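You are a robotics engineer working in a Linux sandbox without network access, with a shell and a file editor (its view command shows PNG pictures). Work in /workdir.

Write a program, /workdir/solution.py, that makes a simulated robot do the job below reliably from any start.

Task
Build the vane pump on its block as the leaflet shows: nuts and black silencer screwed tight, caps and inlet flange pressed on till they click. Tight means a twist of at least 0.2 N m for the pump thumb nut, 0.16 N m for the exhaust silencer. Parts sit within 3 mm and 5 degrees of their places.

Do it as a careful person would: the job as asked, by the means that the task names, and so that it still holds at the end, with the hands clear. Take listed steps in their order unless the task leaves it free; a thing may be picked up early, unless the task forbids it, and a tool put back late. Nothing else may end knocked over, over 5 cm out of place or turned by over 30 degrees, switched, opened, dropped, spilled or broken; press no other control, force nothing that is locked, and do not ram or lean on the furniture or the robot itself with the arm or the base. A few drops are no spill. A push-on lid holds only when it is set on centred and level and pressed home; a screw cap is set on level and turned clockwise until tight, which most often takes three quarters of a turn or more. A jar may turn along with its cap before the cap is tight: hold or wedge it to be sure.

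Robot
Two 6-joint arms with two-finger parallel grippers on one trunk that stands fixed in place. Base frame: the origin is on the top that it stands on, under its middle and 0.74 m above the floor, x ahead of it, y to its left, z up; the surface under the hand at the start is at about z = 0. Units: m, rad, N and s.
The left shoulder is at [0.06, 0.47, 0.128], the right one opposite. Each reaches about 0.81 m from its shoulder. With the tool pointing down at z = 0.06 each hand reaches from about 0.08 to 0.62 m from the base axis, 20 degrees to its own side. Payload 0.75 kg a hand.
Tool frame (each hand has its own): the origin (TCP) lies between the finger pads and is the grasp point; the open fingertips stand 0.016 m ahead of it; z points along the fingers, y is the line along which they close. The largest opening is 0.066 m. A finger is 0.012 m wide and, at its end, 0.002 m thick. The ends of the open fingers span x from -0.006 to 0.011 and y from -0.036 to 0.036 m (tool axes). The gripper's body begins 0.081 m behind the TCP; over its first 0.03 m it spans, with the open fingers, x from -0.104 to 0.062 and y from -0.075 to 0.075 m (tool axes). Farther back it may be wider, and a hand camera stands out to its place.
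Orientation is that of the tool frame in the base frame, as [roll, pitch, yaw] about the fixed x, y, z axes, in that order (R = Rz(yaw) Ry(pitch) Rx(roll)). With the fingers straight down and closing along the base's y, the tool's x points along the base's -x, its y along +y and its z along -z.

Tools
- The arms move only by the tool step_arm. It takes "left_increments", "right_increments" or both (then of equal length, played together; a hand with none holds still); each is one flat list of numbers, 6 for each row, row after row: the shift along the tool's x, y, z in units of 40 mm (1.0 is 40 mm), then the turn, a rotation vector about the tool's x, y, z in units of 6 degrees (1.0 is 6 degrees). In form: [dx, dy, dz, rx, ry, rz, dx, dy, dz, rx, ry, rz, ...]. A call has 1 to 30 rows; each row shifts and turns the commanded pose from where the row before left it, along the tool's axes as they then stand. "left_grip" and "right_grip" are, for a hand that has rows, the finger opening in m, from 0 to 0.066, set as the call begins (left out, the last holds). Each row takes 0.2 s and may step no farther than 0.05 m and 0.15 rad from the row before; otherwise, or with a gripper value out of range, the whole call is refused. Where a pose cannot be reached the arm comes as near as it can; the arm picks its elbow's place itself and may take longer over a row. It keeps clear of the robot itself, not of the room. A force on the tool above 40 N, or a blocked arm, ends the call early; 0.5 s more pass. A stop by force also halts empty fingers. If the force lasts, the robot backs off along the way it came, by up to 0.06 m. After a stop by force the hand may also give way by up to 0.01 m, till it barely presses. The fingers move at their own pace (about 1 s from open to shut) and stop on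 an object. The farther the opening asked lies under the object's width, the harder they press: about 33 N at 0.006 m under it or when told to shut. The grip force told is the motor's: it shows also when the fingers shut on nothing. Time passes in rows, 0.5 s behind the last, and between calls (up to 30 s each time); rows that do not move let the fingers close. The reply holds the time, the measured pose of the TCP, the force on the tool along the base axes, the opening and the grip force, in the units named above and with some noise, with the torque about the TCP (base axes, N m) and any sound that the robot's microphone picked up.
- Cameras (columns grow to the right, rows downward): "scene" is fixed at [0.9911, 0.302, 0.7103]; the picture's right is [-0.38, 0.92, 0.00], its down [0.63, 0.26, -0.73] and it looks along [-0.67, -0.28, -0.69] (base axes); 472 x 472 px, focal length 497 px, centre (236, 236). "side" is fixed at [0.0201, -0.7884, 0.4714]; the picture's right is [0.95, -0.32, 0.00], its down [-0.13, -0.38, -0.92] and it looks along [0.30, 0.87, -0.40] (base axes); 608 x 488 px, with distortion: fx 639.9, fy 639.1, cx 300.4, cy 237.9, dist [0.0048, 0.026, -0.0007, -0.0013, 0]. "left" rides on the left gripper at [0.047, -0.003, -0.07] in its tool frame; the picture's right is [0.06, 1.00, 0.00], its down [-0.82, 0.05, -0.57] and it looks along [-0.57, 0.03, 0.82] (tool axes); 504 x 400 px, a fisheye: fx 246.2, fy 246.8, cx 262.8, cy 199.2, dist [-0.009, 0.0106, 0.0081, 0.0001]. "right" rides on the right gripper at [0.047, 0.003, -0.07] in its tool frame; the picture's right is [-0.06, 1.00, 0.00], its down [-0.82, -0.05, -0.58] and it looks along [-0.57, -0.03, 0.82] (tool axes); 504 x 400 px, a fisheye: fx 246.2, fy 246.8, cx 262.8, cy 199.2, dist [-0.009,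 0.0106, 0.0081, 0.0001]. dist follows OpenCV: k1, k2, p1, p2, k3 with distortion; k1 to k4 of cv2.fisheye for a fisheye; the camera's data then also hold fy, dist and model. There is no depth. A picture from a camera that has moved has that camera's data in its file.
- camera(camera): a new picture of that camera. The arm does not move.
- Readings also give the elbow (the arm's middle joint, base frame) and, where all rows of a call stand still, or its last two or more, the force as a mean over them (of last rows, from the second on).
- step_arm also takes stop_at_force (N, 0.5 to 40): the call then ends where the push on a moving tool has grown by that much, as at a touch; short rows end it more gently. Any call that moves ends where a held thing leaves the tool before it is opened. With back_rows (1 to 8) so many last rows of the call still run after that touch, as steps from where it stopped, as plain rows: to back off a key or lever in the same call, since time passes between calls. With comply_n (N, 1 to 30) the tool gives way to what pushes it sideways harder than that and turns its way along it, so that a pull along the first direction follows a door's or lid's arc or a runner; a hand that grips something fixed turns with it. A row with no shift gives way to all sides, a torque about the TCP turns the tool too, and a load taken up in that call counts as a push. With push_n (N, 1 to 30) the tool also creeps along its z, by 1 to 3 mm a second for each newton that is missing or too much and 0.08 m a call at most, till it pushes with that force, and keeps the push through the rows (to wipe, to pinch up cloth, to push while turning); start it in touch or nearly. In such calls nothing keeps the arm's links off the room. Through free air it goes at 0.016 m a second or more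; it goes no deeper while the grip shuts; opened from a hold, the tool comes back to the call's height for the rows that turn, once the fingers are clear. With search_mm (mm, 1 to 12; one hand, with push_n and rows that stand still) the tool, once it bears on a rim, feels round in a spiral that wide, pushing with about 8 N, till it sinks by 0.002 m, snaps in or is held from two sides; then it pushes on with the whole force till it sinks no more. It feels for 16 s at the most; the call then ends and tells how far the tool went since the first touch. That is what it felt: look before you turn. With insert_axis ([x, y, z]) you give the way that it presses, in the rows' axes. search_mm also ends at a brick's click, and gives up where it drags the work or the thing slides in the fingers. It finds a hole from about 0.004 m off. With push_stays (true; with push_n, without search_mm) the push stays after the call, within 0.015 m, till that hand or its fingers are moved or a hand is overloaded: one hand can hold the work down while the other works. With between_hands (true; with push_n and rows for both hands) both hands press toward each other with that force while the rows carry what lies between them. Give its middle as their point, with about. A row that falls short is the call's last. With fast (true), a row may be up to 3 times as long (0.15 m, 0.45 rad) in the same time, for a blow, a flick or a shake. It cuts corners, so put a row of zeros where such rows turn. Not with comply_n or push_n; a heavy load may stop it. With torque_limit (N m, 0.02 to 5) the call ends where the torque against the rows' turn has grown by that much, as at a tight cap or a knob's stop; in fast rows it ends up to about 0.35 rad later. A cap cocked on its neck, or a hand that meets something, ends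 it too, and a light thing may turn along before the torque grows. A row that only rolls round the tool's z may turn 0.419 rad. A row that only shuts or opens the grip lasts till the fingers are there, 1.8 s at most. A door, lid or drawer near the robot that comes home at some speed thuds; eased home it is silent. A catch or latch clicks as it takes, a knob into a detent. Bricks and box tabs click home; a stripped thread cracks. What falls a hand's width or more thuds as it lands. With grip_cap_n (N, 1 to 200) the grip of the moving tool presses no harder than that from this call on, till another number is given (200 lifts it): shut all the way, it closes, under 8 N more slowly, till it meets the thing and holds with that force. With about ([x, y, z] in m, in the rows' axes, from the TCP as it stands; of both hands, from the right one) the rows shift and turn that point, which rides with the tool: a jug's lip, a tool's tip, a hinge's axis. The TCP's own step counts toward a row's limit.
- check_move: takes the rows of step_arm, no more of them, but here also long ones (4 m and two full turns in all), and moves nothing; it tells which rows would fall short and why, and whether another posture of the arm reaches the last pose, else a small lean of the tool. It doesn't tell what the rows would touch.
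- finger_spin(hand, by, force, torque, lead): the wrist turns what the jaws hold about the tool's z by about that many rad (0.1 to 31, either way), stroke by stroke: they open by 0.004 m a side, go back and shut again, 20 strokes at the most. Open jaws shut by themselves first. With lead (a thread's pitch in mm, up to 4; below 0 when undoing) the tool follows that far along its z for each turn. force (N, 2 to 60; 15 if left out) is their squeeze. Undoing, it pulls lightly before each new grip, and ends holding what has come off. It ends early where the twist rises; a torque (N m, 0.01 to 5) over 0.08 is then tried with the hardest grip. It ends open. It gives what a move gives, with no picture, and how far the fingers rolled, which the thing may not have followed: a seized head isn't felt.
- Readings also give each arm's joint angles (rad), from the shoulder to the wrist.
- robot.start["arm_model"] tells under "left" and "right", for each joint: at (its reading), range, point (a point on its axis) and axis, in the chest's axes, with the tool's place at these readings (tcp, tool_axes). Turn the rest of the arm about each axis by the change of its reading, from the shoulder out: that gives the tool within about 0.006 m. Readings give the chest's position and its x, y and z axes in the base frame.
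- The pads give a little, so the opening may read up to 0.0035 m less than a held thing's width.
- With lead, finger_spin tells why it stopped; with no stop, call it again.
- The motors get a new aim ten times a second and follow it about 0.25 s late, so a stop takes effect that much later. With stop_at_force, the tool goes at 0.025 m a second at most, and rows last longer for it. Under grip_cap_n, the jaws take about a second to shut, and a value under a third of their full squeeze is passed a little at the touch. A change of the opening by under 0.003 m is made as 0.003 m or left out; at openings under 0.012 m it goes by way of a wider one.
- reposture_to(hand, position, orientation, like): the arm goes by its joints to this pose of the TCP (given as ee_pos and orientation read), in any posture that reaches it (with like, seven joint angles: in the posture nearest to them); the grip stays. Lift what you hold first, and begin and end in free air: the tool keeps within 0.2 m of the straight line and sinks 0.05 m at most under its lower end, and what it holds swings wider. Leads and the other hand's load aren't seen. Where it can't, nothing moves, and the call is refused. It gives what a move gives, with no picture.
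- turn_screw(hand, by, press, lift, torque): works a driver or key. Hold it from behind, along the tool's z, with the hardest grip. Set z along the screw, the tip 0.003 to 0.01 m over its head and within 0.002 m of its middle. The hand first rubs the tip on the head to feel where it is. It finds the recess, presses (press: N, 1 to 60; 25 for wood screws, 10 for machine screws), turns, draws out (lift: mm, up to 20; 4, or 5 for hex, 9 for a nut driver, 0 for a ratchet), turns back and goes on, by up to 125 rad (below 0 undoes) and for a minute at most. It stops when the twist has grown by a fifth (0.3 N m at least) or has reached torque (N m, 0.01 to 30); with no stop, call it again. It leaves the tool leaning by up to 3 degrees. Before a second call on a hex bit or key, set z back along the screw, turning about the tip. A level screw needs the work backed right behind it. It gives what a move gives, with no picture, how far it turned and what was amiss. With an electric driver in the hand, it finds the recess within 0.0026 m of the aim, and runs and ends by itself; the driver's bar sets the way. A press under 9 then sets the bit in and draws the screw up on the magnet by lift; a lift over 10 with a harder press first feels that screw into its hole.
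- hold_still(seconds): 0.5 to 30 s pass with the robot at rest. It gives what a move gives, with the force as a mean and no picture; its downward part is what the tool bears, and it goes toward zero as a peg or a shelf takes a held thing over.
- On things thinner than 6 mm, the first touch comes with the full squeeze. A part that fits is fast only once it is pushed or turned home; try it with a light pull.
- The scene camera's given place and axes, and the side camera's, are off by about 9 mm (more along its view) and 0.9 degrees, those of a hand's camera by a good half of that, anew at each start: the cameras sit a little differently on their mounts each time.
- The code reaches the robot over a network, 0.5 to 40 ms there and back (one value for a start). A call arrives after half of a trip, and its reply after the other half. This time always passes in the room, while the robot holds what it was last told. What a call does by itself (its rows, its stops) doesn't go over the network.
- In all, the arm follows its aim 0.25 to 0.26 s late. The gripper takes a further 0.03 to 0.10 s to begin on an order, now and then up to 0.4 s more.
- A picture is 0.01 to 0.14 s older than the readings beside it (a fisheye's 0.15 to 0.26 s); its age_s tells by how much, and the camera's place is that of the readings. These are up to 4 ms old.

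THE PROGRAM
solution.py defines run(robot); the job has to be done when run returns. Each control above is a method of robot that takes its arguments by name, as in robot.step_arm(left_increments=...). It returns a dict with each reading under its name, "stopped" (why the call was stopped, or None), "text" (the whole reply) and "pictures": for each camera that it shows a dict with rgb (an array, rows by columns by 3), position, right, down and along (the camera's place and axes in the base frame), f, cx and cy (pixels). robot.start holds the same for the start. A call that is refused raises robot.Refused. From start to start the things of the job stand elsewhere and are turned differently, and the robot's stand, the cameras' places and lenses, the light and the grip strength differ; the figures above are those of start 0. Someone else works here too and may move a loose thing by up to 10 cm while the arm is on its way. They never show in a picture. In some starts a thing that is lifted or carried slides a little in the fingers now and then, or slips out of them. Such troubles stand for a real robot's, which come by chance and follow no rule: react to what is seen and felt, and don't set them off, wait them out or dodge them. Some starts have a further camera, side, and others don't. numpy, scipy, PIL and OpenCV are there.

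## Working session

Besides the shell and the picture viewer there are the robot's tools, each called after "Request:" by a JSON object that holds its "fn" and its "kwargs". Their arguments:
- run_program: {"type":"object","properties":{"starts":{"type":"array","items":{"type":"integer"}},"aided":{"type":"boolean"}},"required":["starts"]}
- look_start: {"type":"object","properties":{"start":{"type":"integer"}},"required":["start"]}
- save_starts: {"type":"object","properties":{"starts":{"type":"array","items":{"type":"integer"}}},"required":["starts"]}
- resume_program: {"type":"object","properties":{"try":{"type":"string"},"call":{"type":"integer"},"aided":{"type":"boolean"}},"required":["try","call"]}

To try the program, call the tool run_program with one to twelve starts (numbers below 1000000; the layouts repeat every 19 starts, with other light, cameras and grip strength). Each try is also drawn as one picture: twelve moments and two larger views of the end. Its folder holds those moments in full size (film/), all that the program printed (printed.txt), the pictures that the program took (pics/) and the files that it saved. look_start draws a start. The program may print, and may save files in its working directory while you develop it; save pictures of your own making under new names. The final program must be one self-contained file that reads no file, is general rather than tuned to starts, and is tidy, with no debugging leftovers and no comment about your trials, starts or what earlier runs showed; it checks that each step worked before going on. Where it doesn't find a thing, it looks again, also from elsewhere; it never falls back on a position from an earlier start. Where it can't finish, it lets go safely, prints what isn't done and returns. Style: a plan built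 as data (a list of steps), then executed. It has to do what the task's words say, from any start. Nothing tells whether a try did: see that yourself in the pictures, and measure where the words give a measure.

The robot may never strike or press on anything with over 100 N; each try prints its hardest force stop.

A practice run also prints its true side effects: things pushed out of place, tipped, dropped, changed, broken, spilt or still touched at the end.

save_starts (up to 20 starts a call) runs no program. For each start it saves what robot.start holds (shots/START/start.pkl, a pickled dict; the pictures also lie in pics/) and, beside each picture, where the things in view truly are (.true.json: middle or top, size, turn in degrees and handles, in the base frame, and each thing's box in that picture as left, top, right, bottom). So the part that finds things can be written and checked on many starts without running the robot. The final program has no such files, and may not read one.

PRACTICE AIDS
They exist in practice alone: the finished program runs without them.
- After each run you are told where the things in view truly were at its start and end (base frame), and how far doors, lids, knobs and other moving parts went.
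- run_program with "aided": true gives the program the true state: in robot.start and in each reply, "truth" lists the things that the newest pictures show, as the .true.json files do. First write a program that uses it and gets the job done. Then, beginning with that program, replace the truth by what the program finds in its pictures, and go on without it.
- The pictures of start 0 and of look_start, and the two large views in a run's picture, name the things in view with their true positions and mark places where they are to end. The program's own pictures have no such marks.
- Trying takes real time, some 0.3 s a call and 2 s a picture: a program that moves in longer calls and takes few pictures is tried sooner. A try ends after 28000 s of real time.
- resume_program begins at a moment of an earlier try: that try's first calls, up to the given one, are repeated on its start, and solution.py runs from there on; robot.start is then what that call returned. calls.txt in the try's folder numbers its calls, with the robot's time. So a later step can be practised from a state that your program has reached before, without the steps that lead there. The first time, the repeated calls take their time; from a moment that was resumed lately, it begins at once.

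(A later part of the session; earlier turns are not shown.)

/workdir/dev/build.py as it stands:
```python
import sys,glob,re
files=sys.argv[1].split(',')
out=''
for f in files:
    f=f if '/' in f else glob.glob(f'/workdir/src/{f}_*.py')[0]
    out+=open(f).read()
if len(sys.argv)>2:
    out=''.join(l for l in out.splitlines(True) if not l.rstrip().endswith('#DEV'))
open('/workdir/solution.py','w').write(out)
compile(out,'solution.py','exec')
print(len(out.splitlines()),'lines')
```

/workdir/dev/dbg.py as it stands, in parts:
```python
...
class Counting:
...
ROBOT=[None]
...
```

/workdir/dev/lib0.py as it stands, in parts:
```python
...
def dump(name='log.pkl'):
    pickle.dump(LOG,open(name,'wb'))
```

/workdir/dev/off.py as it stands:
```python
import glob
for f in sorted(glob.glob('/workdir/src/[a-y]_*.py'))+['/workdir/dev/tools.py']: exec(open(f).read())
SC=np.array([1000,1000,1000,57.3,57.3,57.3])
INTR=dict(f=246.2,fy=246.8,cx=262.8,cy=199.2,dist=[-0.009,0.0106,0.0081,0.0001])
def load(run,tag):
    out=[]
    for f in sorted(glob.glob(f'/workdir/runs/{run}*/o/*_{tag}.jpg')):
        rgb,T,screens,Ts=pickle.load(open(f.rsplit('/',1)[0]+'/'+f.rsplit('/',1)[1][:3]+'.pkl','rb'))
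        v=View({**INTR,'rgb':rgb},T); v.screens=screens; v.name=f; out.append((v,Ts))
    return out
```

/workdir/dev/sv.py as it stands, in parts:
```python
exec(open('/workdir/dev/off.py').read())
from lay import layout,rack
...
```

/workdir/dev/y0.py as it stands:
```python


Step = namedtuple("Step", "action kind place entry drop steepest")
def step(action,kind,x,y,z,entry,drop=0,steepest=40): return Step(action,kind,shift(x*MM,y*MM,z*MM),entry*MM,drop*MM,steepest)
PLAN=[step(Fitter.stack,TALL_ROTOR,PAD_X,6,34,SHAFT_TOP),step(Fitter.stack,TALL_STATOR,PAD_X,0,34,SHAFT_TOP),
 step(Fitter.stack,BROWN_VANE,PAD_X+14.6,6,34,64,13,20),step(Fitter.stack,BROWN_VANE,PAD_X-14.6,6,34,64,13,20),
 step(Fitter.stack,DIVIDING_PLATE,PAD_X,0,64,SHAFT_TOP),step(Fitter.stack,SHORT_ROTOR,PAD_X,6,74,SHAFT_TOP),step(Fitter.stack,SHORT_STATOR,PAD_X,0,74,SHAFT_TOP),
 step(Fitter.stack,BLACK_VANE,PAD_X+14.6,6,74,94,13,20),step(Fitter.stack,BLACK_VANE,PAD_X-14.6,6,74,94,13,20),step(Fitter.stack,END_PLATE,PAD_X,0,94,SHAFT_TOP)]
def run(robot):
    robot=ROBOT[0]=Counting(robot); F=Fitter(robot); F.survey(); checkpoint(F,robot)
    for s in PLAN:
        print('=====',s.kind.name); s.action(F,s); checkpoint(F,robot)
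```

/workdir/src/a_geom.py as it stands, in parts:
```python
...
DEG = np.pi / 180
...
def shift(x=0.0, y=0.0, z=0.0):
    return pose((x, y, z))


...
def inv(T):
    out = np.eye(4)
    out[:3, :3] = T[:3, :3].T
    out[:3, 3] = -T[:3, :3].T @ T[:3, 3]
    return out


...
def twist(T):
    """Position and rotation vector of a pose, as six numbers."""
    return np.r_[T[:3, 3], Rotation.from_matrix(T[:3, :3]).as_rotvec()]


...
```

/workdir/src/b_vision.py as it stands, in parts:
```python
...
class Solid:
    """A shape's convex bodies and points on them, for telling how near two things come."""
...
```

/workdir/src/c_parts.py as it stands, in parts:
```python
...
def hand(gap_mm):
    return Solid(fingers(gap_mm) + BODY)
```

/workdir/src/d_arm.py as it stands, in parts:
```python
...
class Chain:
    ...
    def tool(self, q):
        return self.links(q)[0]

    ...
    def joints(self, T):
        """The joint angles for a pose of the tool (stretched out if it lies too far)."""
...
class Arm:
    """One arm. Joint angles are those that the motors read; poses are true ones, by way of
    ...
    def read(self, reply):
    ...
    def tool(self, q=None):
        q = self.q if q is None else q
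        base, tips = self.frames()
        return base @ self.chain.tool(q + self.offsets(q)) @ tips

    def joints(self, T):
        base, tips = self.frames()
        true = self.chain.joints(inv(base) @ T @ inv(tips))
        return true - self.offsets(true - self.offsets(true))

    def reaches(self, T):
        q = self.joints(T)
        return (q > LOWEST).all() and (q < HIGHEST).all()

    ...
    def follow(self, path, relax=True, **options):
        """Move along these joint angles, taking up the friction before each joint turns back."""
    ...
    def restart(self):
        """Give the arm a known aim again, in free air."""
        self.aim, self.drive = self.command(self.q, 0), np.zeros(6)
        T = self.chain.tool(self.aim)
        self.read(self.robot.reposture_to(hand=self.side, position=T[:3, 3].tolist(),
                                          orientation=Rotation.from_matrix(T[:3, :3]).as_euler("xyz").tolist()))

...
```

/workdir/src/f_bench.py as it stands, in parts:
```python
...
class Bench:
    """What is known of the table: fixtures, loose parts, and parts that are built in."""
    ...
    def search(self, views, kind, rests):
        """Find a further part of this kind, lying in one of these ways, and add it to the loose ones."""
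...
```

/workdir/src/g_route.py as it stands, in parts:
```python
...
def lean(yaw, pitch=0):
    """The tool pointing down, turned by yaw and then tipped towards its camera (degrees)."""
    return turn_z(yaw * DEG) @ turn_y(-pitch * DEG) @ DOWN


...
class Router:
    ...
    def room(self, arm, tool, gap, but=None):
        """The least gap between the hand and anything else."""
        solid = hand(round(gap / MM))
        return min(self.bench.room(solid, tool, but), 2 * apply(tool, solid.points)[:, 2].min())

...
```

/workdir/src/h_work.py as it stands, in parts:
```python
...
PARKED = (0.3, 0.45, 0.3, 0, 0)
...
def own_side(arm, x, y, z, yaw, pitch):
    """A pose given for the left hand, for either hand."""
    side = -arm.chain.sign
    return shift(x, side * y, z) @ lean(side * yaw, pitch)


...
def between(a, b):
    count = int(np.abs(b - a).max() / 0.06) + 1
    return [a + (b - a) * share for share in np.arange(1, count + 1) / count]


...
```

View /workdir/v/a.png

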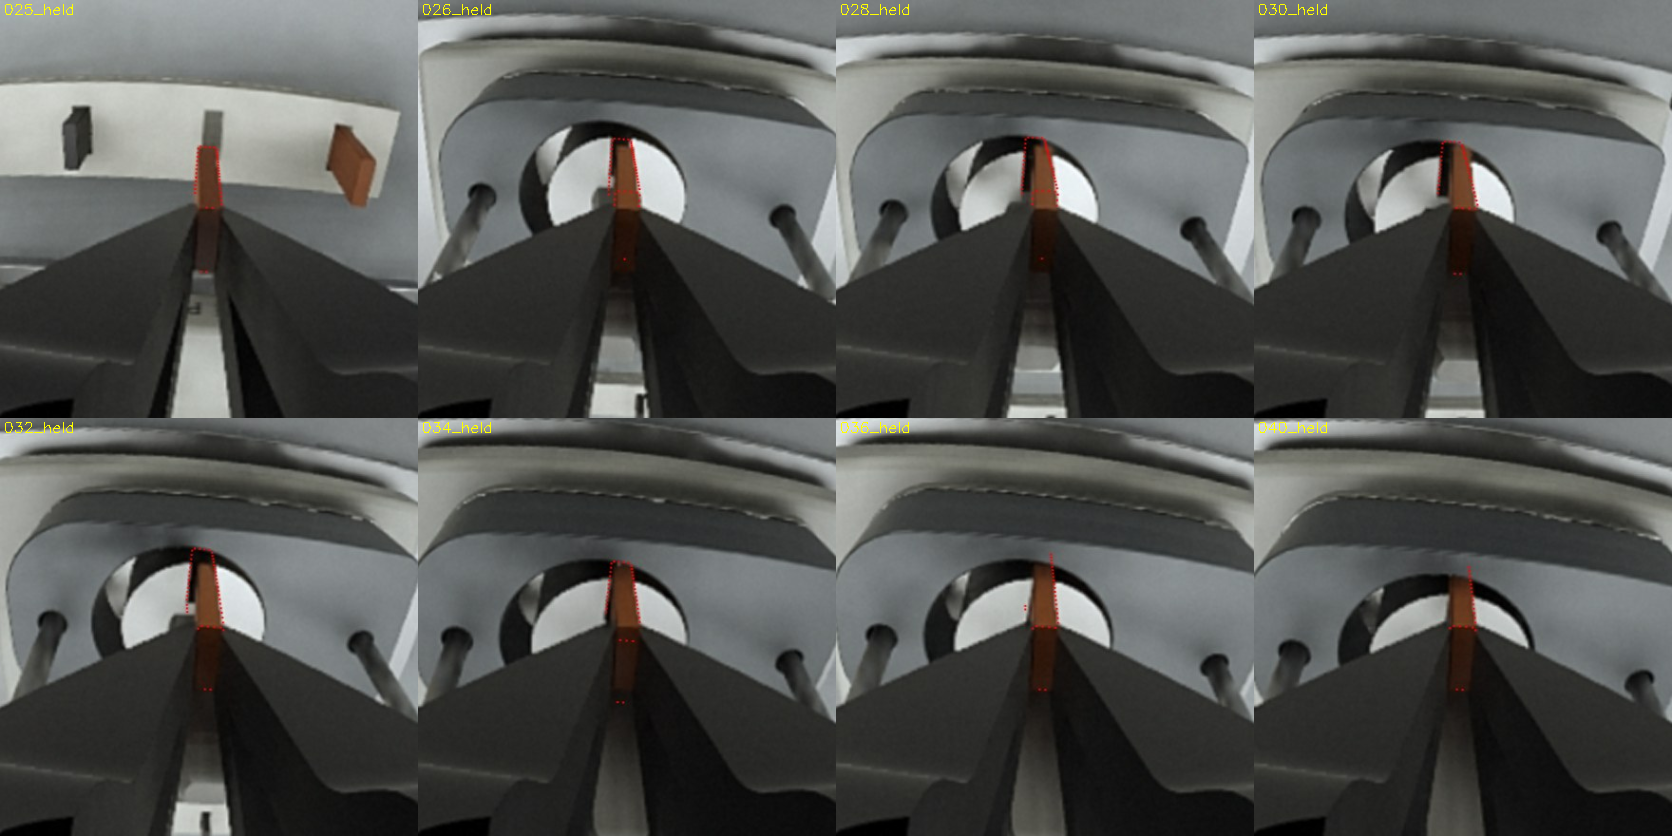

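Request:
{"fn": "resume_program", "kwargs": {"try": "020_start11", "call": 120, "aided": true}}

```text
start 11: the program ran to its end; ended at 314 s after 2 calls; force stops 0; side effects: none; picture: runs/021_start11/film.png
truly, at the start (base frame, m): tall rotor middle [0.077, -0.203, 0.015], turned 140.0 degrees; tall stator middle [0.169, 0.248, 0.015], turned 2.0 degrees; dividing plate middle [0.45, 0.233, 0.005], turned -90.0 degrees; short rotor middle [0.519, -0.137, 0.01], turned -47.0 degrees; short stator middle [0.211, -0.382, 0.01], turned 100.0 degrees; end plate middle [0.434, -0.253, 0.006], turned 180.0 degrees; brown vane middle [0.24, 0.004, 0.019], turned -90.0 degrees; brown vane middle [0.24, -0.032, 0.019], turned -90.0 degrees; black vane middle [0.24, -0.068, 0.014], turned -90.0 degrees; black vane middle [0.24, -0.104, 0.014], turned -90.0 degrees; pump thumb nut middle [0.304, -0.308, 0.009], turned 135.0 degrees; pump thumb nut middle [0.481, -0.013, 0.009], turned 138.0 degrees; shaft cap middle [0.406, -0.489, 0.009], turned 116.0 degrees; inlet flange middle [0.337, 0.254, 0.015], turned 114.0 degrees; ballast cap middle [0.326, 0.103, 0.009], turned -141.0 degrees; exhaust silencer middle [0.165, 0.03, 0.016], turned -124.0 degrees
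truly, at the end (base frame, m): tall rotor middle [0.39, -0.044, 0.049], turned 90.0 degrees; tall stator middle [0.111, 0.314, 0.015], turned 2.0 degrees; dividing plate middle [0.45, 0.233, 0.005], turned -90.0 degrees; short rotor middle [0.519, -0.137, 0.01], turned -47.0 degrees; short stator middle [0.211, -0.382, 0.01], turned 100.0 degrees; end plate middle [0.434, -0.253, 0.006], turned 180.0 degrees; brown vane middle [0.24, 0.004, 0.019], turned -90.0 degrees; brown vane middle [0.24, -0.032, 0.019], turned -90.0 degrees; black vane middle [0.24, -0.068, 0.014], turned -90.0 degrees; black vane middle [0.24, -0.104, 0.014], turned -90.0 degrees; pump thumb nut middle [0.304, -0.308, 0.009], turned 135.0 degrees; pump thumb nut middle [0.481, -0.013, 0.009], turned 138.0 degrees; shaft cap middle [0.406, -0.489, 0.009], turned 116.0 degrees; inlet flange middle [0.337, 0.254, 0.015], turned 114.0 degrees; ballast cap middle [0.326, 0.103, 0.009], turned -141.0 degrees; exhaust silencer middle [0.165, 0.03, 0.016], turned -124.0 degrees
[ 0.94 -0.36  2.57  0.24  1.11  0.82] [0.12 0.32 0.06]
dict_keys(['stopped', 'text', 'left hand would fall short', 'truth', 'pictures'])
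left hand would fall short: row 2, 3 (row 2: the arm would meet the robot's body; short by 0.015 m and 0.0 rad; no clear posture reaches the last pose from here; it does with the tool turned by [0.175, 0.192, -0.052] rad about the base axes)
time_s: 314.4
left_ee_pos: [0.1155, 0.3139, 0.0373]
left_orientation: [-3.133, -0.26, -3.126]
left_ft_force: [2.1, -0.9, 8.1]
left_torque: [0.31, 0.23, -0.13]
left_finger_gap: 0.066
left_finger_force: 0.1
left_joint angles: [0.963, -0.311, 0.0, 2.618, 0.265, 0.991, 0.815]
left_elbow: [0.04, 0.499, 0.4319]
left hand out of reach, approached as far as the arm can: row 3 (row 3: the arm would meet the robot's body; short by 0.004 m and 0.0 rad)
right_ee_pos: [0.292, -0.454, 0.2967]
right_orientation: [-3.134, -0.04, 3.068]
right_ft_force: [1.0, 0.8, 0.5]
right_torque: [-0.02, 0.03, -0.01]
right_finger_gap: 0.05
right_finger_force: 0.2
right_joint angles: [0.07, -0.367, 0.0, 1.712, -0.002, 1.838, 0.141]
right_elbow: [0.0081, -0.474, 0.429]
left joints allow a turn about the tool's z of: [0.0, -0.349]
chest position: [0.0002, -0.0002, 0.1279]
chest axes: [[1.0, 0.0, 0.0], [0.0, 1.0, 0.0], [0.0, 0.0, 1.0]]
{'at': [0.00175, -0.33598, 0.0, 1.58563, -0.00297, 1.89944, -0.00506], 'range': [[-3.05433, 3.05433], [-1.81514, 1.22173], [0.0, 0.0], [0.03491, 3.10669], [-3.05433, 3.05433], [-1.8326, 2.19911], [-3.05433, 3.05433]], 'point': [[0.06, 0.47, -0.048], [0.06, 0.47, 0.0], [0.06, 0.47, 0.0], [0.0173, 0.4701, 0.3029], [0.2071, 0.4697, 0.366], [0.302, 0.4696, 0.3976], [0.3012, 0.4699, 0.2929]], 'axis': [[0.0, 0.0, -1.0], [0.0018, 1.0, 0.0], [0.0, 0.0, 0.0], [0.0018, 1.0, 0.0], [-0.9489, 0.0017, -0.3157], [0.0009, 1.0, 0.0028], [0.0075, -0.0028, 1.0]], 'slides': [False, False, False, False, False, False, False], 'tcp': [0.3005, 0.4701, 0.1979],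 'tool_axes': [[-1.0, 0.005, 0.0067], [0.005, 1.0, 0.0028], [-0.0067, 0.0028, -1.0]]}
```

```bash
cd /workdir; cat > dev/y1.py <<'E'
def run(robot):
    import time
    robot=ROBOT[0]=Counting(robot); a=Arm(robot,'left'); b=Arm(robot,'right'); a.restart(); b.restart()
    for x in (a,b): x.follow(between(x.q,x.joints(own_side(x,*PARKED))))
    a.follow(between(a.q,a.joints(shift(0.25,0.2,0.25)@lean(0))))
    rng=np.random.default_rng(0); bench=Bench(shift(2,0,0)); out=[]; t=time.time()
    while len(out)<500:
        c=(0,0) if len(out)%2 else (0.06,0.47); r=rng.uniform(0.07,0.17) if len(out)%2 else rng.uniform(0.12,0.24); an=rng.uniform(-1.2,2.0) if len(out)%2 else rng.uniform(-2.0,0.6)
        T=shift(c[0]+r*np.cos(an),c[1]+r*np.sin(an),rng.uniform(0.018,0.06))@lean(rng.uniform(-180,180),rng.uniform(-35,45))
        gap=rng.choice([0.013,0.04,0.066])
        if not a.reaches(T) or abs(a.joints(T)[5])>2.6 or bench.room(hand(round(gap*1000)),T)<-0.01: continue
        way=between(a.q,a.joints(T)); n=len(way); way=[way[n//3],way[2*n//3],way[-1]]; P=a.chain.tool(a.aim); rows=[]
        for q in way:
            N=a.chain.tool(q); rows+=list(twist(inv(P)@N)/np.r_[[0.04]*3,[6*DEG]*3]); P=N
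        try: r=robot.check_move(left_increments=[float(x) for x in rows])
        except robot.Refused as e: print(e); continue
        out.append((T,r['text'],{k:v for k,v in r.items() if k not in('text','truth','pictures')}))
    print(time.time()-t); pickle.dump(out,open('cm.pkl','wb'))
E
python3 dev/build.py a,b,c,d,e,f,g,h,i,dev/dbg.py,dev/y1.py
```

```text
1575 lines
```

Request:
{"fn": "run_program", "kwargs": {"starts": [0], "aided": true}}

```text
start 0: the program ran to its end; ended at 18 s after 505 calls; force stops 0; side effects: none; picture: runs/022_start0/film.png
truly, at the start (base frame, m): tall rotor middle [0.231, 0.293, 0.015], turned -158.0 degrees; tall stator middle [0.141, 0.097, 0.015], turned -82.0 degrees; dividing plate middle [0.441, 0.218, 0.005], turned 93.0 degrees; short rotor middle [0.236, -0.108, 0.01], turned -94.0 degrees; short stator middle [0.48, -0.156, 0.01], turned -164.0 degrees; end plate middle [0.288, -0.252, 0.006], turned 28.0 degrees; brown vane middle [0.24, 0.104, 0.019], turned -90.0 degrees; brown vane middle [0.24, 0.068, 0.019], turned -90.0 degrees; black vane middle [0.24, 0.032, 0.014], turned -90.0 degrees; black vane middle [0.24, -0.004, 0.014], turned -90.0 degrees; pump thumb nut middle [0.388, -0.211, 0.009], turned -166.0 degrees; pump thumb nut middle [0.321, -0.16, 0.009], turned -79.0 degrees; shaft cap middle [0.41, -0.283, 0.009], turned -96.0 degrees; inlet flange middle [0.264, 0.212, 0.015], turned 2.0 degrees; ballast cap middle [0.643, 0.255, 0.009], turned 42.0 degrees; exhaust silencer middle [0.521, -0.073, 0.016], turned 153.0 degrees
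truly, at the end (base frame, m): tall rotor middle [0.231, 0.293, 0.015], turned -158.0 degrees; tall stator middle [0.141, 0.097, 0.015], turned -82.0 degrees; dividing plate middle [0.441, 0.218, 0.005], turned 93.0 degrees; short rotor middle [0.236, -0.108, 0.01], turned -94.0 degrees; short stator middle [0.48, -0.156, 0.01], turned -164.0 degrees; end plate middle [0.288, -0.252, 0.006], turned 28.0 degrees; brown vane middle [0.24, 0.104, 0.019], turned -90.0 degrees; brown vane middle [0.24, 0.068, 0.019], turned -90.0 degrees; black vane middle [0.24, 0.032, 0.014], turned -90.0 degrees; black vane middle [0.24, -0.004, 0.014], turned -90.0 degrees; pump thumb nut middle [0.388, -0.211, 0.009], turned -166.0 degrees; pump thumb nut middle [0.321, -0.16, 0.009], turned -79.0 degrees; shaft cap middle [0.41, -0.283, 0.009], turned -96.0 degrees; inlet flange middle [0.264, 0.212, 0.015], turned 2.0 degrees; ballast cap middle [0.643, 0.255, 0.009], turned 42.0 degrees; exhaust silencer middle [0.521, -0.073, 0.016], turned 153.0 degrees
32.02059984207153
```

```bash
cd /workdir; cat > dev/cm.py <<'E'
exec(open('/workdir/dev/off.py').read())
import re,collections
D=pickle.load(open(glob.glob('runs/022*/cm.pkl')[0],'rb'))
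print(collections.Counter(re.sub(r'-?[\d.]+','#',t)[:150] for T,t,r in D).most_common(8)); print(D[0][2],[r for T,t,r in D if 'short' in t][:1])
Solid.FAR=0.1
b=Bench(shift(2,0,0))
for k,name in ((1,'trunk'),(0,'base')):
    R=[(b.room(hand(66),T)*1000,bool(re.search(r'short: row [\d, ]*3',t))) for T,t,r in D[k::2]]
    print(name,[(lo,sum(f for d,f in R if lo<=d<lo+5),sum(1 for d,f in R if lo<=d<lo+5)) for lo in range(-15,70,5)])
E
python3 dev/cm.py
```

```text
[('every row is in reach', 437), ("left hand would fall short: row # (row #: the arm would meet the robot's body; short by # m and # rad; no clear posture reaches the last pose from her", 55), ("left hand would fall short: row # (row #: the arm would meet the robot's body; short by # m and # rad; another posture of the arm reaches the last pos", 5), ("left hand would fall short: row #, # (row #: the arm would meet the robot's body; short by # m and # rad; another posture of the arm reaches the last ", 3)]
{'stopped': None, 'every row is in reach': ''} [{'stopped': None, 'left hand would fall short': "row 3 (row 3: the arm would meet the robot's body; short by 0.013 m and 0.087 rad; no clear posture reaches the last pose from here)"}]
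trunk [(-15, 2, 2), (-10, 5, 26), (-5, 7, 29), (0, 3, 28), (5, 0, 21), (10, 2, 24), (15, 0, 23), (20, 0, 25), (25, 1, 22), (30, 0, 11), (35, 0, 11), (40, 0, 7), (45, 0, 7), (50, 0, 2), (55, 0, 5), (60, 0, 2), (65, 0, 4)]
base [(-15, 0, 0), (-10, 10, 13), (-5, 11, 17), (0, 9, 14), (5, 3, 16), (10, 4, 14), (15, 4, 11), (20, 1, 20), (25, 0, 9), (30, 0, 19), (35, 0, 15), (40, 0, 12), (45, 0, 14), (50, 0, 21), (55, 0, 11), (60, 0, 18), (65, 0, 6)]
```

```bash
cd /workdir && ls && ls src dev && wc -l src/* dev/y0.py dev/dbg.py && cat src/a_geom.py src/b_vision.py
```

```text
dev
pics
runs
shots
solution.py
src
start0
v
dev:
b1.py
b2.pkl
b2.py
b3.pkl
b3.py
b4.pkl
b4.py
bench_100.pkl
bench_101.pkl
bench_102.pkl
bench_103.pkl
bench_104.pkl
bench_105.pkl
bench_106.pkl
bench_107.pkl
bench_108.pkl
bench_109.pkl
bench_110.pkl
bench_111.pkl
bench_112.pkl
bench_113.pkl
bench_114.pkl
bench_115.pkl
bench_116.pkl
bench_117.pkl
bench_118.pkl
blk.py
build.py
cam0.py
cm.py
dbg.py
f0.py
f1.py
f2.py
k1.py
k2.py
k3.py
kin.py
lay.py
lib0.py
mont.py
off.py
p1.py
p2.py
p3.py
p4.py
par.sh
plot.py
r1.py
r2.py
show.py
small.pkl
so.py
sv.py
sv0.py
sv1.py
sv10.py
sv11.py
sv2.py
sv3.py
sv4.py
sv5.py
sv6.py
sv7.py
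sv8.py
sv9.py
sv_100.pkl
sv_101.pkl
sv_102.pkl
sv_103.pkl
sv_104.pkl
sv_105.pkl
sv_106.pkl
sv_107.pkl
sv_108.pkl
sv_109.pkl
sv_110.pkl
sv_111.pkl
sv_112.pkl
sv_113.pkl
sv_114.pkl
sv_115.pkl
sv_116.pkl
sv_117.pkl
sv_118.pkl
t1.py
t2.py
t3.py
t4.py
tools.py
x0.py
x1.py
x2.py
x3.py
x4.py
x5.py
x6.py
x7.py
y0.py
y1.py

src:
a_geom.py
b_vision.py
c_parts.py
d_arm.py
e_find.py
f_bench.py
g_route.py
h_work.py
i_fit.py
   83 src/a_geom.py
  318 src/b_vision.py
  138 src/c_parts.py
  266 src/d_arm.py
   66 src/e_find.py
  116 src/f_bench.py
  174 src/g_route.py
  182 src/h_work.py
  171 src/i_fit.py
   12 dev/y0.py
   43 dev/dbg.py
 1569 total
import copy
from collections import namedtuple
from functools import lru_cache

import cv2
import numpy as np
from scipy import fft
from scipy.ndimage import gaussian_filter, maximum_filter
from scipy.spatial import ConvexHull
from scipy.spatial.transform import Rotation

MM = 0.001
DEG = np.pi / 180


# ---------------------------------------------------------------- poses (4 x 4 matrices)

def pose(position=(0, 0, 0), turn=(0, 0, 0)):
    """The pose with this position and rotation vector."""
    T = np.eye(4)
    T[:3, :3] = cv2.Rodrigues(np.array(turn, float))[0]
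    T[:3, 3] = position
    return T


def shift(x=0.0, y=0.0, z=0.0):
    return pose((x, y, z))


def turn_x(angle):
    return pose(turn=(angle, 0, 0))


def turn_y(angle):
    return pose(turn=(0, angle, 0))


def turn_z(angle):
    return pose(turn=(0, 0, angle))


def inv(T):
    out = np.eye(4)
    out[:3, :3] = T[:3, :3].T
    out[:3, 3] = -T[:3, :3].T @ T[:3, 3]
    return out


def apply(T, points):
    return np.asarray(points, float) @ T[:3, :3].T + T[:3, 3]


def twist(T):
    """Position and rotation vector of a pose, as six numbers."""
    return np.r_[T[:3, 3], Rotation.from_matrix(T[:3, :3]).as_rotvec()]


def yaw_of(T):
    return np.arctan2(T[1, 0] - T[0, 1], T[0, 0] + T[1, 1])


def tilt_of(T):
    return np.arccos(np.clip(T[2, 2], -1, 1))


def wrap(angle, period=2 * np.pi):
    return (angle + period / 2) % period - period / 2


def norm(v):
    return np.linalg.norm(v, axis=-1)


def unit(v):
    return v / (norm(v)[..., None] + 1e-12)


def turn_between(a, b):
    """The smallest rotation vector that takes direction a to direction b."""
    axis = np.cross(a, b)
    return unit(axis) * np.arctan2(norm(axis), np.dot(a, b))


# ---------------------------------------------------------------- shapes

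def rounded(hx, hy, radii=0.0, at=(0, 0), step=1.5):
    """Points and outward normals round a rectangle with rounded corners (all in mm)."""
    radii = np.broadcast_to(radii, 4)
    signs = np.array([(1, 1), (-1, 1), (-1, -1), (1, -1)])
    centres = signs * ([hx, hy] - radii[:, None])
    rows = []
    for k in range(4):
        count = int(round(radii[k] * np.pi / 2 / min(step, 0.4 * radii[k] + 1e-9)))
        for a in (k + (np.arange(count) + 0.5) / max(count, 1)) * np.pi / 2:
            n = np.array([np.cos(a), np.sin(a)])
            rows.append(np.r_[centres[k] + radii[k] * n, n])
        n = np.array([np.cos((k + 1) * np.pi / 2), np.sin((k + 1) * np.pi / 2)])
        a, b = centres[k] + radii[k] * n, centres[(k + 1) % 4] + radii[(k + 1) % 4] * n
        count = int(round(norm(b - a) / step))
        rows += [np.r_[a + (b - a) * (i + 0.5) / count, n] for i in range(count)]
    return (np.array(rows) + [*at, 0, 0]) * [MM, MM, 1, 1]


def circle(radius, at=(0, 0), step=1.5):
    return rounded(radius, radius, radius, at, step)


def flatted(radius, half_x, at=(0, 0)):
    """A circle with two flats at x = +-half_x (mm)."""
    rows = circle(radius, step=0.8)
    flat = np.abs(rows[:, 0]) > half_x * MM
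    side = np.sign(rows[flat, 0])
    rows[flat, 0], rows[flat, 2], rows[flat, 3] = side * half_x * MM, side, 0
    return rows + [at[0] * MM, at[1] * MM, 0, 0]


class Prism:
    """A convex outline drawn up from z0 to z1 (mm). `edges` names those that show in a
    picture: t(op rim), b(ottom rim), s(ides' silhouette); h makes it a hole's mouth."""
    DIRECTIONS = np.array([(np.cos(a), np.sin(a)) for a in np.arange(24) * np.pi / 12])

    def __init__(self, outline, z0, z1, edges="tbs", weight=1.0):
        self.outline, self.z0, self.z1 = outline, z0 * MM, z1 * MM
        self.edges, self.weight = edges, weight
        self.support = (outline[:, :2] @ self.DIRECTIONS.T).max(0)
        self.solid = "h" not in edges and z1 > z0
        self.levels = np.linspace(self.z0, self.z1, max(int((z1 - z0) / 1.5), 1) + 2)[1:-1]

    def lines(self, eye):
        """Runs of edge points, each with its tangents, that face an eye at this place."""
        xy, n = self.outline[:, :2], self.outline[:, 2:]
        facing = ((eye[:2] - xy) * n).sum(1)
        tangents = np.c_[-n[:, 1], n[:, 0], np.zeros(len(n))]
        runs = []
        for name, z, open_to_eye in (("t", self.z1, eye[2] > self.z1), ("b", self.z0, eye[2] < self.z0)):
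            if name in self.edges:
                seen = np.full(len(xy), open_to_eye) | ((facing > 0) & self.solid)
                runs.append((np.c_[xy, np.full(len(xy), z)], tangents, seen))
        if "s" in self.edges:
            for i in (np.argmax(np.roll(facing, 1) * (facing <= 0) > 0), np.argmax(np.roll(facing, 1) * (facing > 0) < 0)):
                corner = self.corner(i, facing)
                count = len(self.levels)
                runs.append((np.c_[np.tile(corner, (count, 1)), self.levels], np.tile([0., 0, 1], (count, 1)),
                             np.full(count, facing.max() > 0)))
        return runs

    def corner(self, i, facing):
        """Where the outline turns away from the eye, between its points i - 1 and i."""
        a, b = self.outline[i - 1], self.outline[i]
        if a[2:] @ b[2:] < 0.7:
            return np.linalg.solve([a[2:], b[2:]], [a[:2] @ a[2:], b[:2] @ b[2:]])
        share = np.clip(facing[i - 1] / (facing[i - 1] - facing[i] + 1e-12), 0, 1)
        return a[:2] + (b[:2] - a[:2]) * share

    def planes(self):
        normals = np.r_[np.c_[self.DIRECTIONS, np.zeros(24)], [[0, 0, 1], [0, 0, -1]]]
        return normals, np.r_[self.support, self.z1, -self.z0]

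    def skin(self):
        """Points on the rims, and on the sides of a slim prism."""
        count = int((self.z1 - self.z0) / 0.006) + 2 if np.ptp(self.outline[:, 1]) < 0.05 else 2
        rim = self.outline[::2, :2]
        return np.concatenate([np.c_[rim, np.full(len(rim), z)] for z in np.linspace(self.z0, self.z1, count)])


class Lump:
    """The convex body round some corners (mm), with no edges to look for."""
    solid = True

    def __init__(self, corners):
        self.hull = ConvexHull(np.asarray(corners) * MM)
        self.equations = np.unique(self.hull.equations.round(6), axis=0)

    def lines(self, eye):
        return []

    def planes(self):
        return self.equations[:, :3], -self.equations[:, 3]

    def skin(self):
        pairs = {tuple(sorted(face[[k - 1, k]])) for face in self.hull.simplices for k in range(3)}
        ends = [self.hull.points[list(pair)] for pair in pairs]
        return np.concatenate([np.linspace(a, b, int(norm(b - a) / 0.02) + 2) for a, b in ends])


class Wire:
    """A straight edge from a to b (mm)."""
    solid, weight = False, 1.0

    def __init__(self, a, b, count=16):
        self.points = (np.array(a) + np.outer((np.arange(count) + 0.5) / count, np.subtract(b, a))) * MM
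        self.tangents = np.tile(unit(np.subtract(b, a)), (count, 1))

    def lines(self, eye):
        return [(self.points, self.tangents, np.full(len(self.points), True))]


class Solid:
    """A shape's convex bodies and points on them, for telling how near two things come."""
    FAR = 0.02

    def __init__(self, shape):
        normals, offsets = zip(*(prism.planes() for prism in shape if prism.solid))
        self.normals, self.offsets = np.concatenate(normals), np.concatenate(offsets)
        self.first = np.cumsum([0] + [len(body) for body in offsets[:-1]])
        self.points = np.unique(np.concatenate([prism.skin() for prism in shape if prism.solid]), axis=0)
        self.low, self.high = self.points.min(0), self.points.max(0)
        self.middle = (self.low + self.high) / 2
        self.radius = norm(self.points - self.middle).max()

    def distance(self, points):
        near = points[((points > self.low - self.FAR) & (points < self.high + self.FAR)).all(1)]
        if not len(near):
            return self.FAR
        return min(np.maximum.reduceat(near @ self.normals.T - self.offsets, self.first, 1).min(), self.FAR)

    def apart(self, other, T):
        """The gap to another solid that stands at T in this one's frame, up to FAR."""
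        middle = apply(T, other.middle)
        if norm(middle - np.clip(middle, self.low, self.high)) > other.radius + self.FAR:
            return self.FAR
        return min(self.distance(apply(T, other.points)), other.distance(apply(inv(T), self.points)))


def hidden(planes, eye, points, margin):
    """Which points a convex body (normals, offsets), grown by the margin, hides from the eye."""
    normals, offsets = planes
    room = offsets + margin - normals @ eye
    pace = (points - eye) @ normals.T
    at = room / np.where(np.abs(pace) < 1e-12, 1e-12, pace)
    enter = np.where(pace < 0, at, 0).max(1)
    leave = np.where(pace >= 0, at, 1).min(1)
    return enter < np.minimum(leave, 1)


def moved(planes, T):
    normals = planes[0] @ T[:3, :3].T
    return normals, planes[1] + normals @ T[:3, 3]


def bodies(shape, T):
    """The convex bodies of a shape (a list of prisms) that stands at T."""
    return [moved(prism.planes(), T) for prism in shape if prism.solid]


def visible_edges(shape, eye, run_length=4):
    """Edge points of a shape with tangents, the number of the short piece each belongs to,
    weights, and whether the shape itself leaves them in view."""
    columns, pieces = [], 0
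    for index, prism in enumerate(shape):
        for points, tangents, seen in prism.lines(eye):
            piece = np.arange(len(points)) * max(len(points) // run_length, 1) // len(points)
            columns.append((points, tangents, pieces + piece, np.full(len(points), prism.weight), seen,
                            np.full(len(points), index)))
            pieces += piece[-1] + 1
    points, tangents, piece, weight, seen, owner = (np.concatenate(c) for c in zip(*columns))
    for index, prism in enumerate(shape):
        if prism.solid:
            others = np.flatnonzero(seen & (owner != index))
            seen[others] = ~hidden(prism.planes(), eye, points[others], -0.25 * MM)
    return points, tangents, piece, weight, seen


# ---------------------------------------------------------------- pictures

class View:
    """A fisheye picture, the camera's pose, and the convex bodies that stand in its way."""

    def __init__(self, picture, T):
        self.rgb, self.T = picture["rgb"], T
        self.focal = np.array([picture["f"], picture["fy"]], float)
        self.centre = np.array([picture["cx"], picture["cy"]], float)
        self.dist = np.array(picture["dist"], float)
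        self.image = cv2.GaussianBlur(self.rgb.astype(np.float32), (0, 0), 0.6)
        self.screens, self.chart = [], None

    def bend(self, angle):
        a2, k = angle * angle, self.dist
        return 1 + a2 * (k[0] + a2 * (k[1] + a2 * (k[2] + a2 * k[3])))

    def project(self, points):
        local = (points - self.T[:3, 3]) @ self.T[:3, :3]
        radius = np.hypot(local[..., 0], local[..., 1]) + 1e-12
        angle = np.arctan2(radius, local[..., 2])
        return local[..., :2] * (angle * self.bend(angle) / radius)[..., None] * self.focal + self.centre

    def rays(self, pixels):
        flat = (np.asarray(pixels, float) - self.centre) / self.focal
        radius = norm(flat) + 1e-12
        angle = radius
        for _ in range(6):
            angle = radius / self.bend(angle)
        local = np.concatenate([flat * (np.sin(angle) / radius)[..., None], np.cos(angle)[..., None]], -1)
        return local @ self.T[:3, :3].T

    def on_level(self, pixels, z):
        """Where the rays through these pixels meet the level z."""
        rays = self.rays(pixels)
        return self.T[:3, 3] + rays * ((z - self.T[2, 3]) / np.minimum(rays[..., 2], -1e-6))[..., None]

    def inside(self, pixels, border=5):
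        rows, columns = self.rgb.shape[:2]
        return ((pixels > border).all(-1) & (pixels < [columns - border, rows - border]).all(-1)
                & (norm(pixels - self.centre) < 1.03 * self.focal[0]))

    def sees(self, points, margin=1.5 * MM):
        seen = self.inside(self.project(points))
        for screen in self.screens:
            seen[seen] = ~hidden(screen, self.T[:3, 3], points[seen], margin)
        return seen

    def sample(self, pixels, image=None):
        pixels = pixels.astype(np.float32)
        return cv2.remap(self.image if image is None else image, pixels[..., 0], pixels[..., 1],
                         cv2.INTER_CUBIC, borderMode=cv2.BORDER_REPLICATE)


class Edges:
    """How strong an edge the picture has across each visible piece of a shape's edges,
    at offsets of up to `reach` pixels from where the pose T puts them."""
    STEP = 0.5
    FAINT = 0.02

    def __init__(self, view, shape, T, reach):
        points, tangents, piece, weight, seen = visible_edges(shape, apply(inv(T), view.T[:3, 3]))
        self.share = 0.0
        self.offsets = np.arange(-reach, reach + 0.01, self.STEP)
        facing = seen.sum()
        seen[seen] = view.sees(apply(T, points[seen]))
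        seen &= np.bincount(piece, seen)[piece] >= np.minimum(np.bincount(piece)[piece], 3)
        self.index = np.flatnonzero(seen)
        self.count = 0
        if not seen.any():
            return
        self.share = seen.sum() / facing
        points, tangents = points[seen], tangents[seen]
        _, first, size = np.unique(piece[seen], return_index=True, return_counts=True)
        self.count, self.first, self.size = len(first), first, size
        self.pixels = view.project(apply(T, points))
        along = view.project(apply(T, points + 0.5 * MM * tangents)) - self.pixels
        self.normals = unit(np.c_[along[:, 1], -along[:, 0]])
        length = np.add.reduceat(norm(along) * 3, first)
        self.weight = weight[seen][first] * np.minimum(length / 6, 1)
        steps = np.r_[self.offsets[0] - self.STEP, self.offsets, self.offsets[-1] + self.STEP]
        profile = self.mean(view.sample(self.pixels[:, None] + self.normals[:, None] * steps[:, None]))
        self.slope = (profile[:, 2:] - profile[:, :-2]) / (2 * self.STEP) / (profile.mean((1, 2), keepdims=True) + 30)
        grey = self.slope.mean(-1)
        self.strength = np.sqrt(grey ** 2 + 2 * ((self.slope - grey[..., None]) ** 2).mean(-1))
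        nudges = np.eye(6) * 1e-5
        rates = [((view.project(apply(T, points + d[:3] + np.cross(d[3:], points))) - self.pixels)
                  * self.normals).sum(1) / 1e-5 for d in nudges]
        self.rates = self.mean(np.array(rates).T)

    def mean(self, values):
        return np.add.reduceat(values, self.first) / self.size.reshape(-1, *[1] * (values.ndim - 1))

    def peaks(self, keep=3):
        """Offsets and credit (0 to 1) of the strongest edges across each piece."""
        s = self.strength
        left, mid, right = s[:, :-2], s[:, 1:-1], s[:, 2:]
        height = np.where((mid >= left) & (mid > right), mid, 0)
        place = self.offsets[1:-1] + self.STEP * 0.5 * (right - left) / np.maximum(2 * mid - left - right, 1e-9)
        best = np.argsort(-height, 1)[:, :keep]
        height, place = np.take_along_axis(height, best, 1), np.take_along_axis(place, best, 1)
        credit = height ** 2 / (height ** 2 + self.FAINT ** 2) * np.sqrt(height / (height[:, :1] + 1e-9))
        return np.where(height > 0, place, 0), credit


class Fit:
    """A fitted pose, the share of the visible edges that the picture bears out (score),
    their weight in all (support), the share of edges in view, and the pose's covariance."""

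    def __init__(self, T, score=0.0, support=0.0, share=0.0, covariance=None):
        self.T, self.score, self.support, self.share, self.covariance = T, score, support, share, covariance


def fit_shape(views, shape, guess, spread, reaches=(6, 3, 2), start=None):
    """Move a shape from the guessed pose onto the edges in the views. `spread` tells how far
    off the guess may be: six standard deviations along and about the shape's axes, or a covariance."""
    spread = np.asarray(spread, float)
    prior = np.diag(spread ** -2.0) if spread.ndim == 1 else np.linalg.inv(spread)
    T = guess if start is None else start
    for reach in reaches:
        found = [e for e in (Edges(view, shape, T, reach + 1) for view in views) if e.count]
        if not found:
            return Fit(T)
        rates = np.concatenate([e.rates for e in found])
        weight = np.concatenate([e.weight for e in found])
        place, credit = (np.concatenate(c) for c in zip(*(e.peaks() for e in found)))
        away, move = twist(inv(guess) @ T), np.zeros(6)
        for width in np.geomspace(0.6 * reach, max(0.2 * reach, 0.5), 8):
            match = credit * np.exp(-0.5 * ((place - (rates @ move)[:, None]) / width) ** 2)
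            belief = weight[:, None] * match * credit / (match.sum(1, keepdims=True) + 0.1) / (0.4 + width) ** 2
            information = (rates.T * belief.sum(1)) @ rates + prior
            move = np.linalg.solve(information, rates.T @ (belief * place).sum(1) - prior @ away)
        T = T @ pose(move[:3], move[3:])
    agree = (credit * np.exp(-0.5 * ((place - (rates @ move)[:, None]) / 0.6) ** 2)).max(1)
    return Fit(T, (weight * agree).sum() / weight.sum(), (weight * agree).sum(),
               max(e.share for e in found), np.linalg.inv(information))
```

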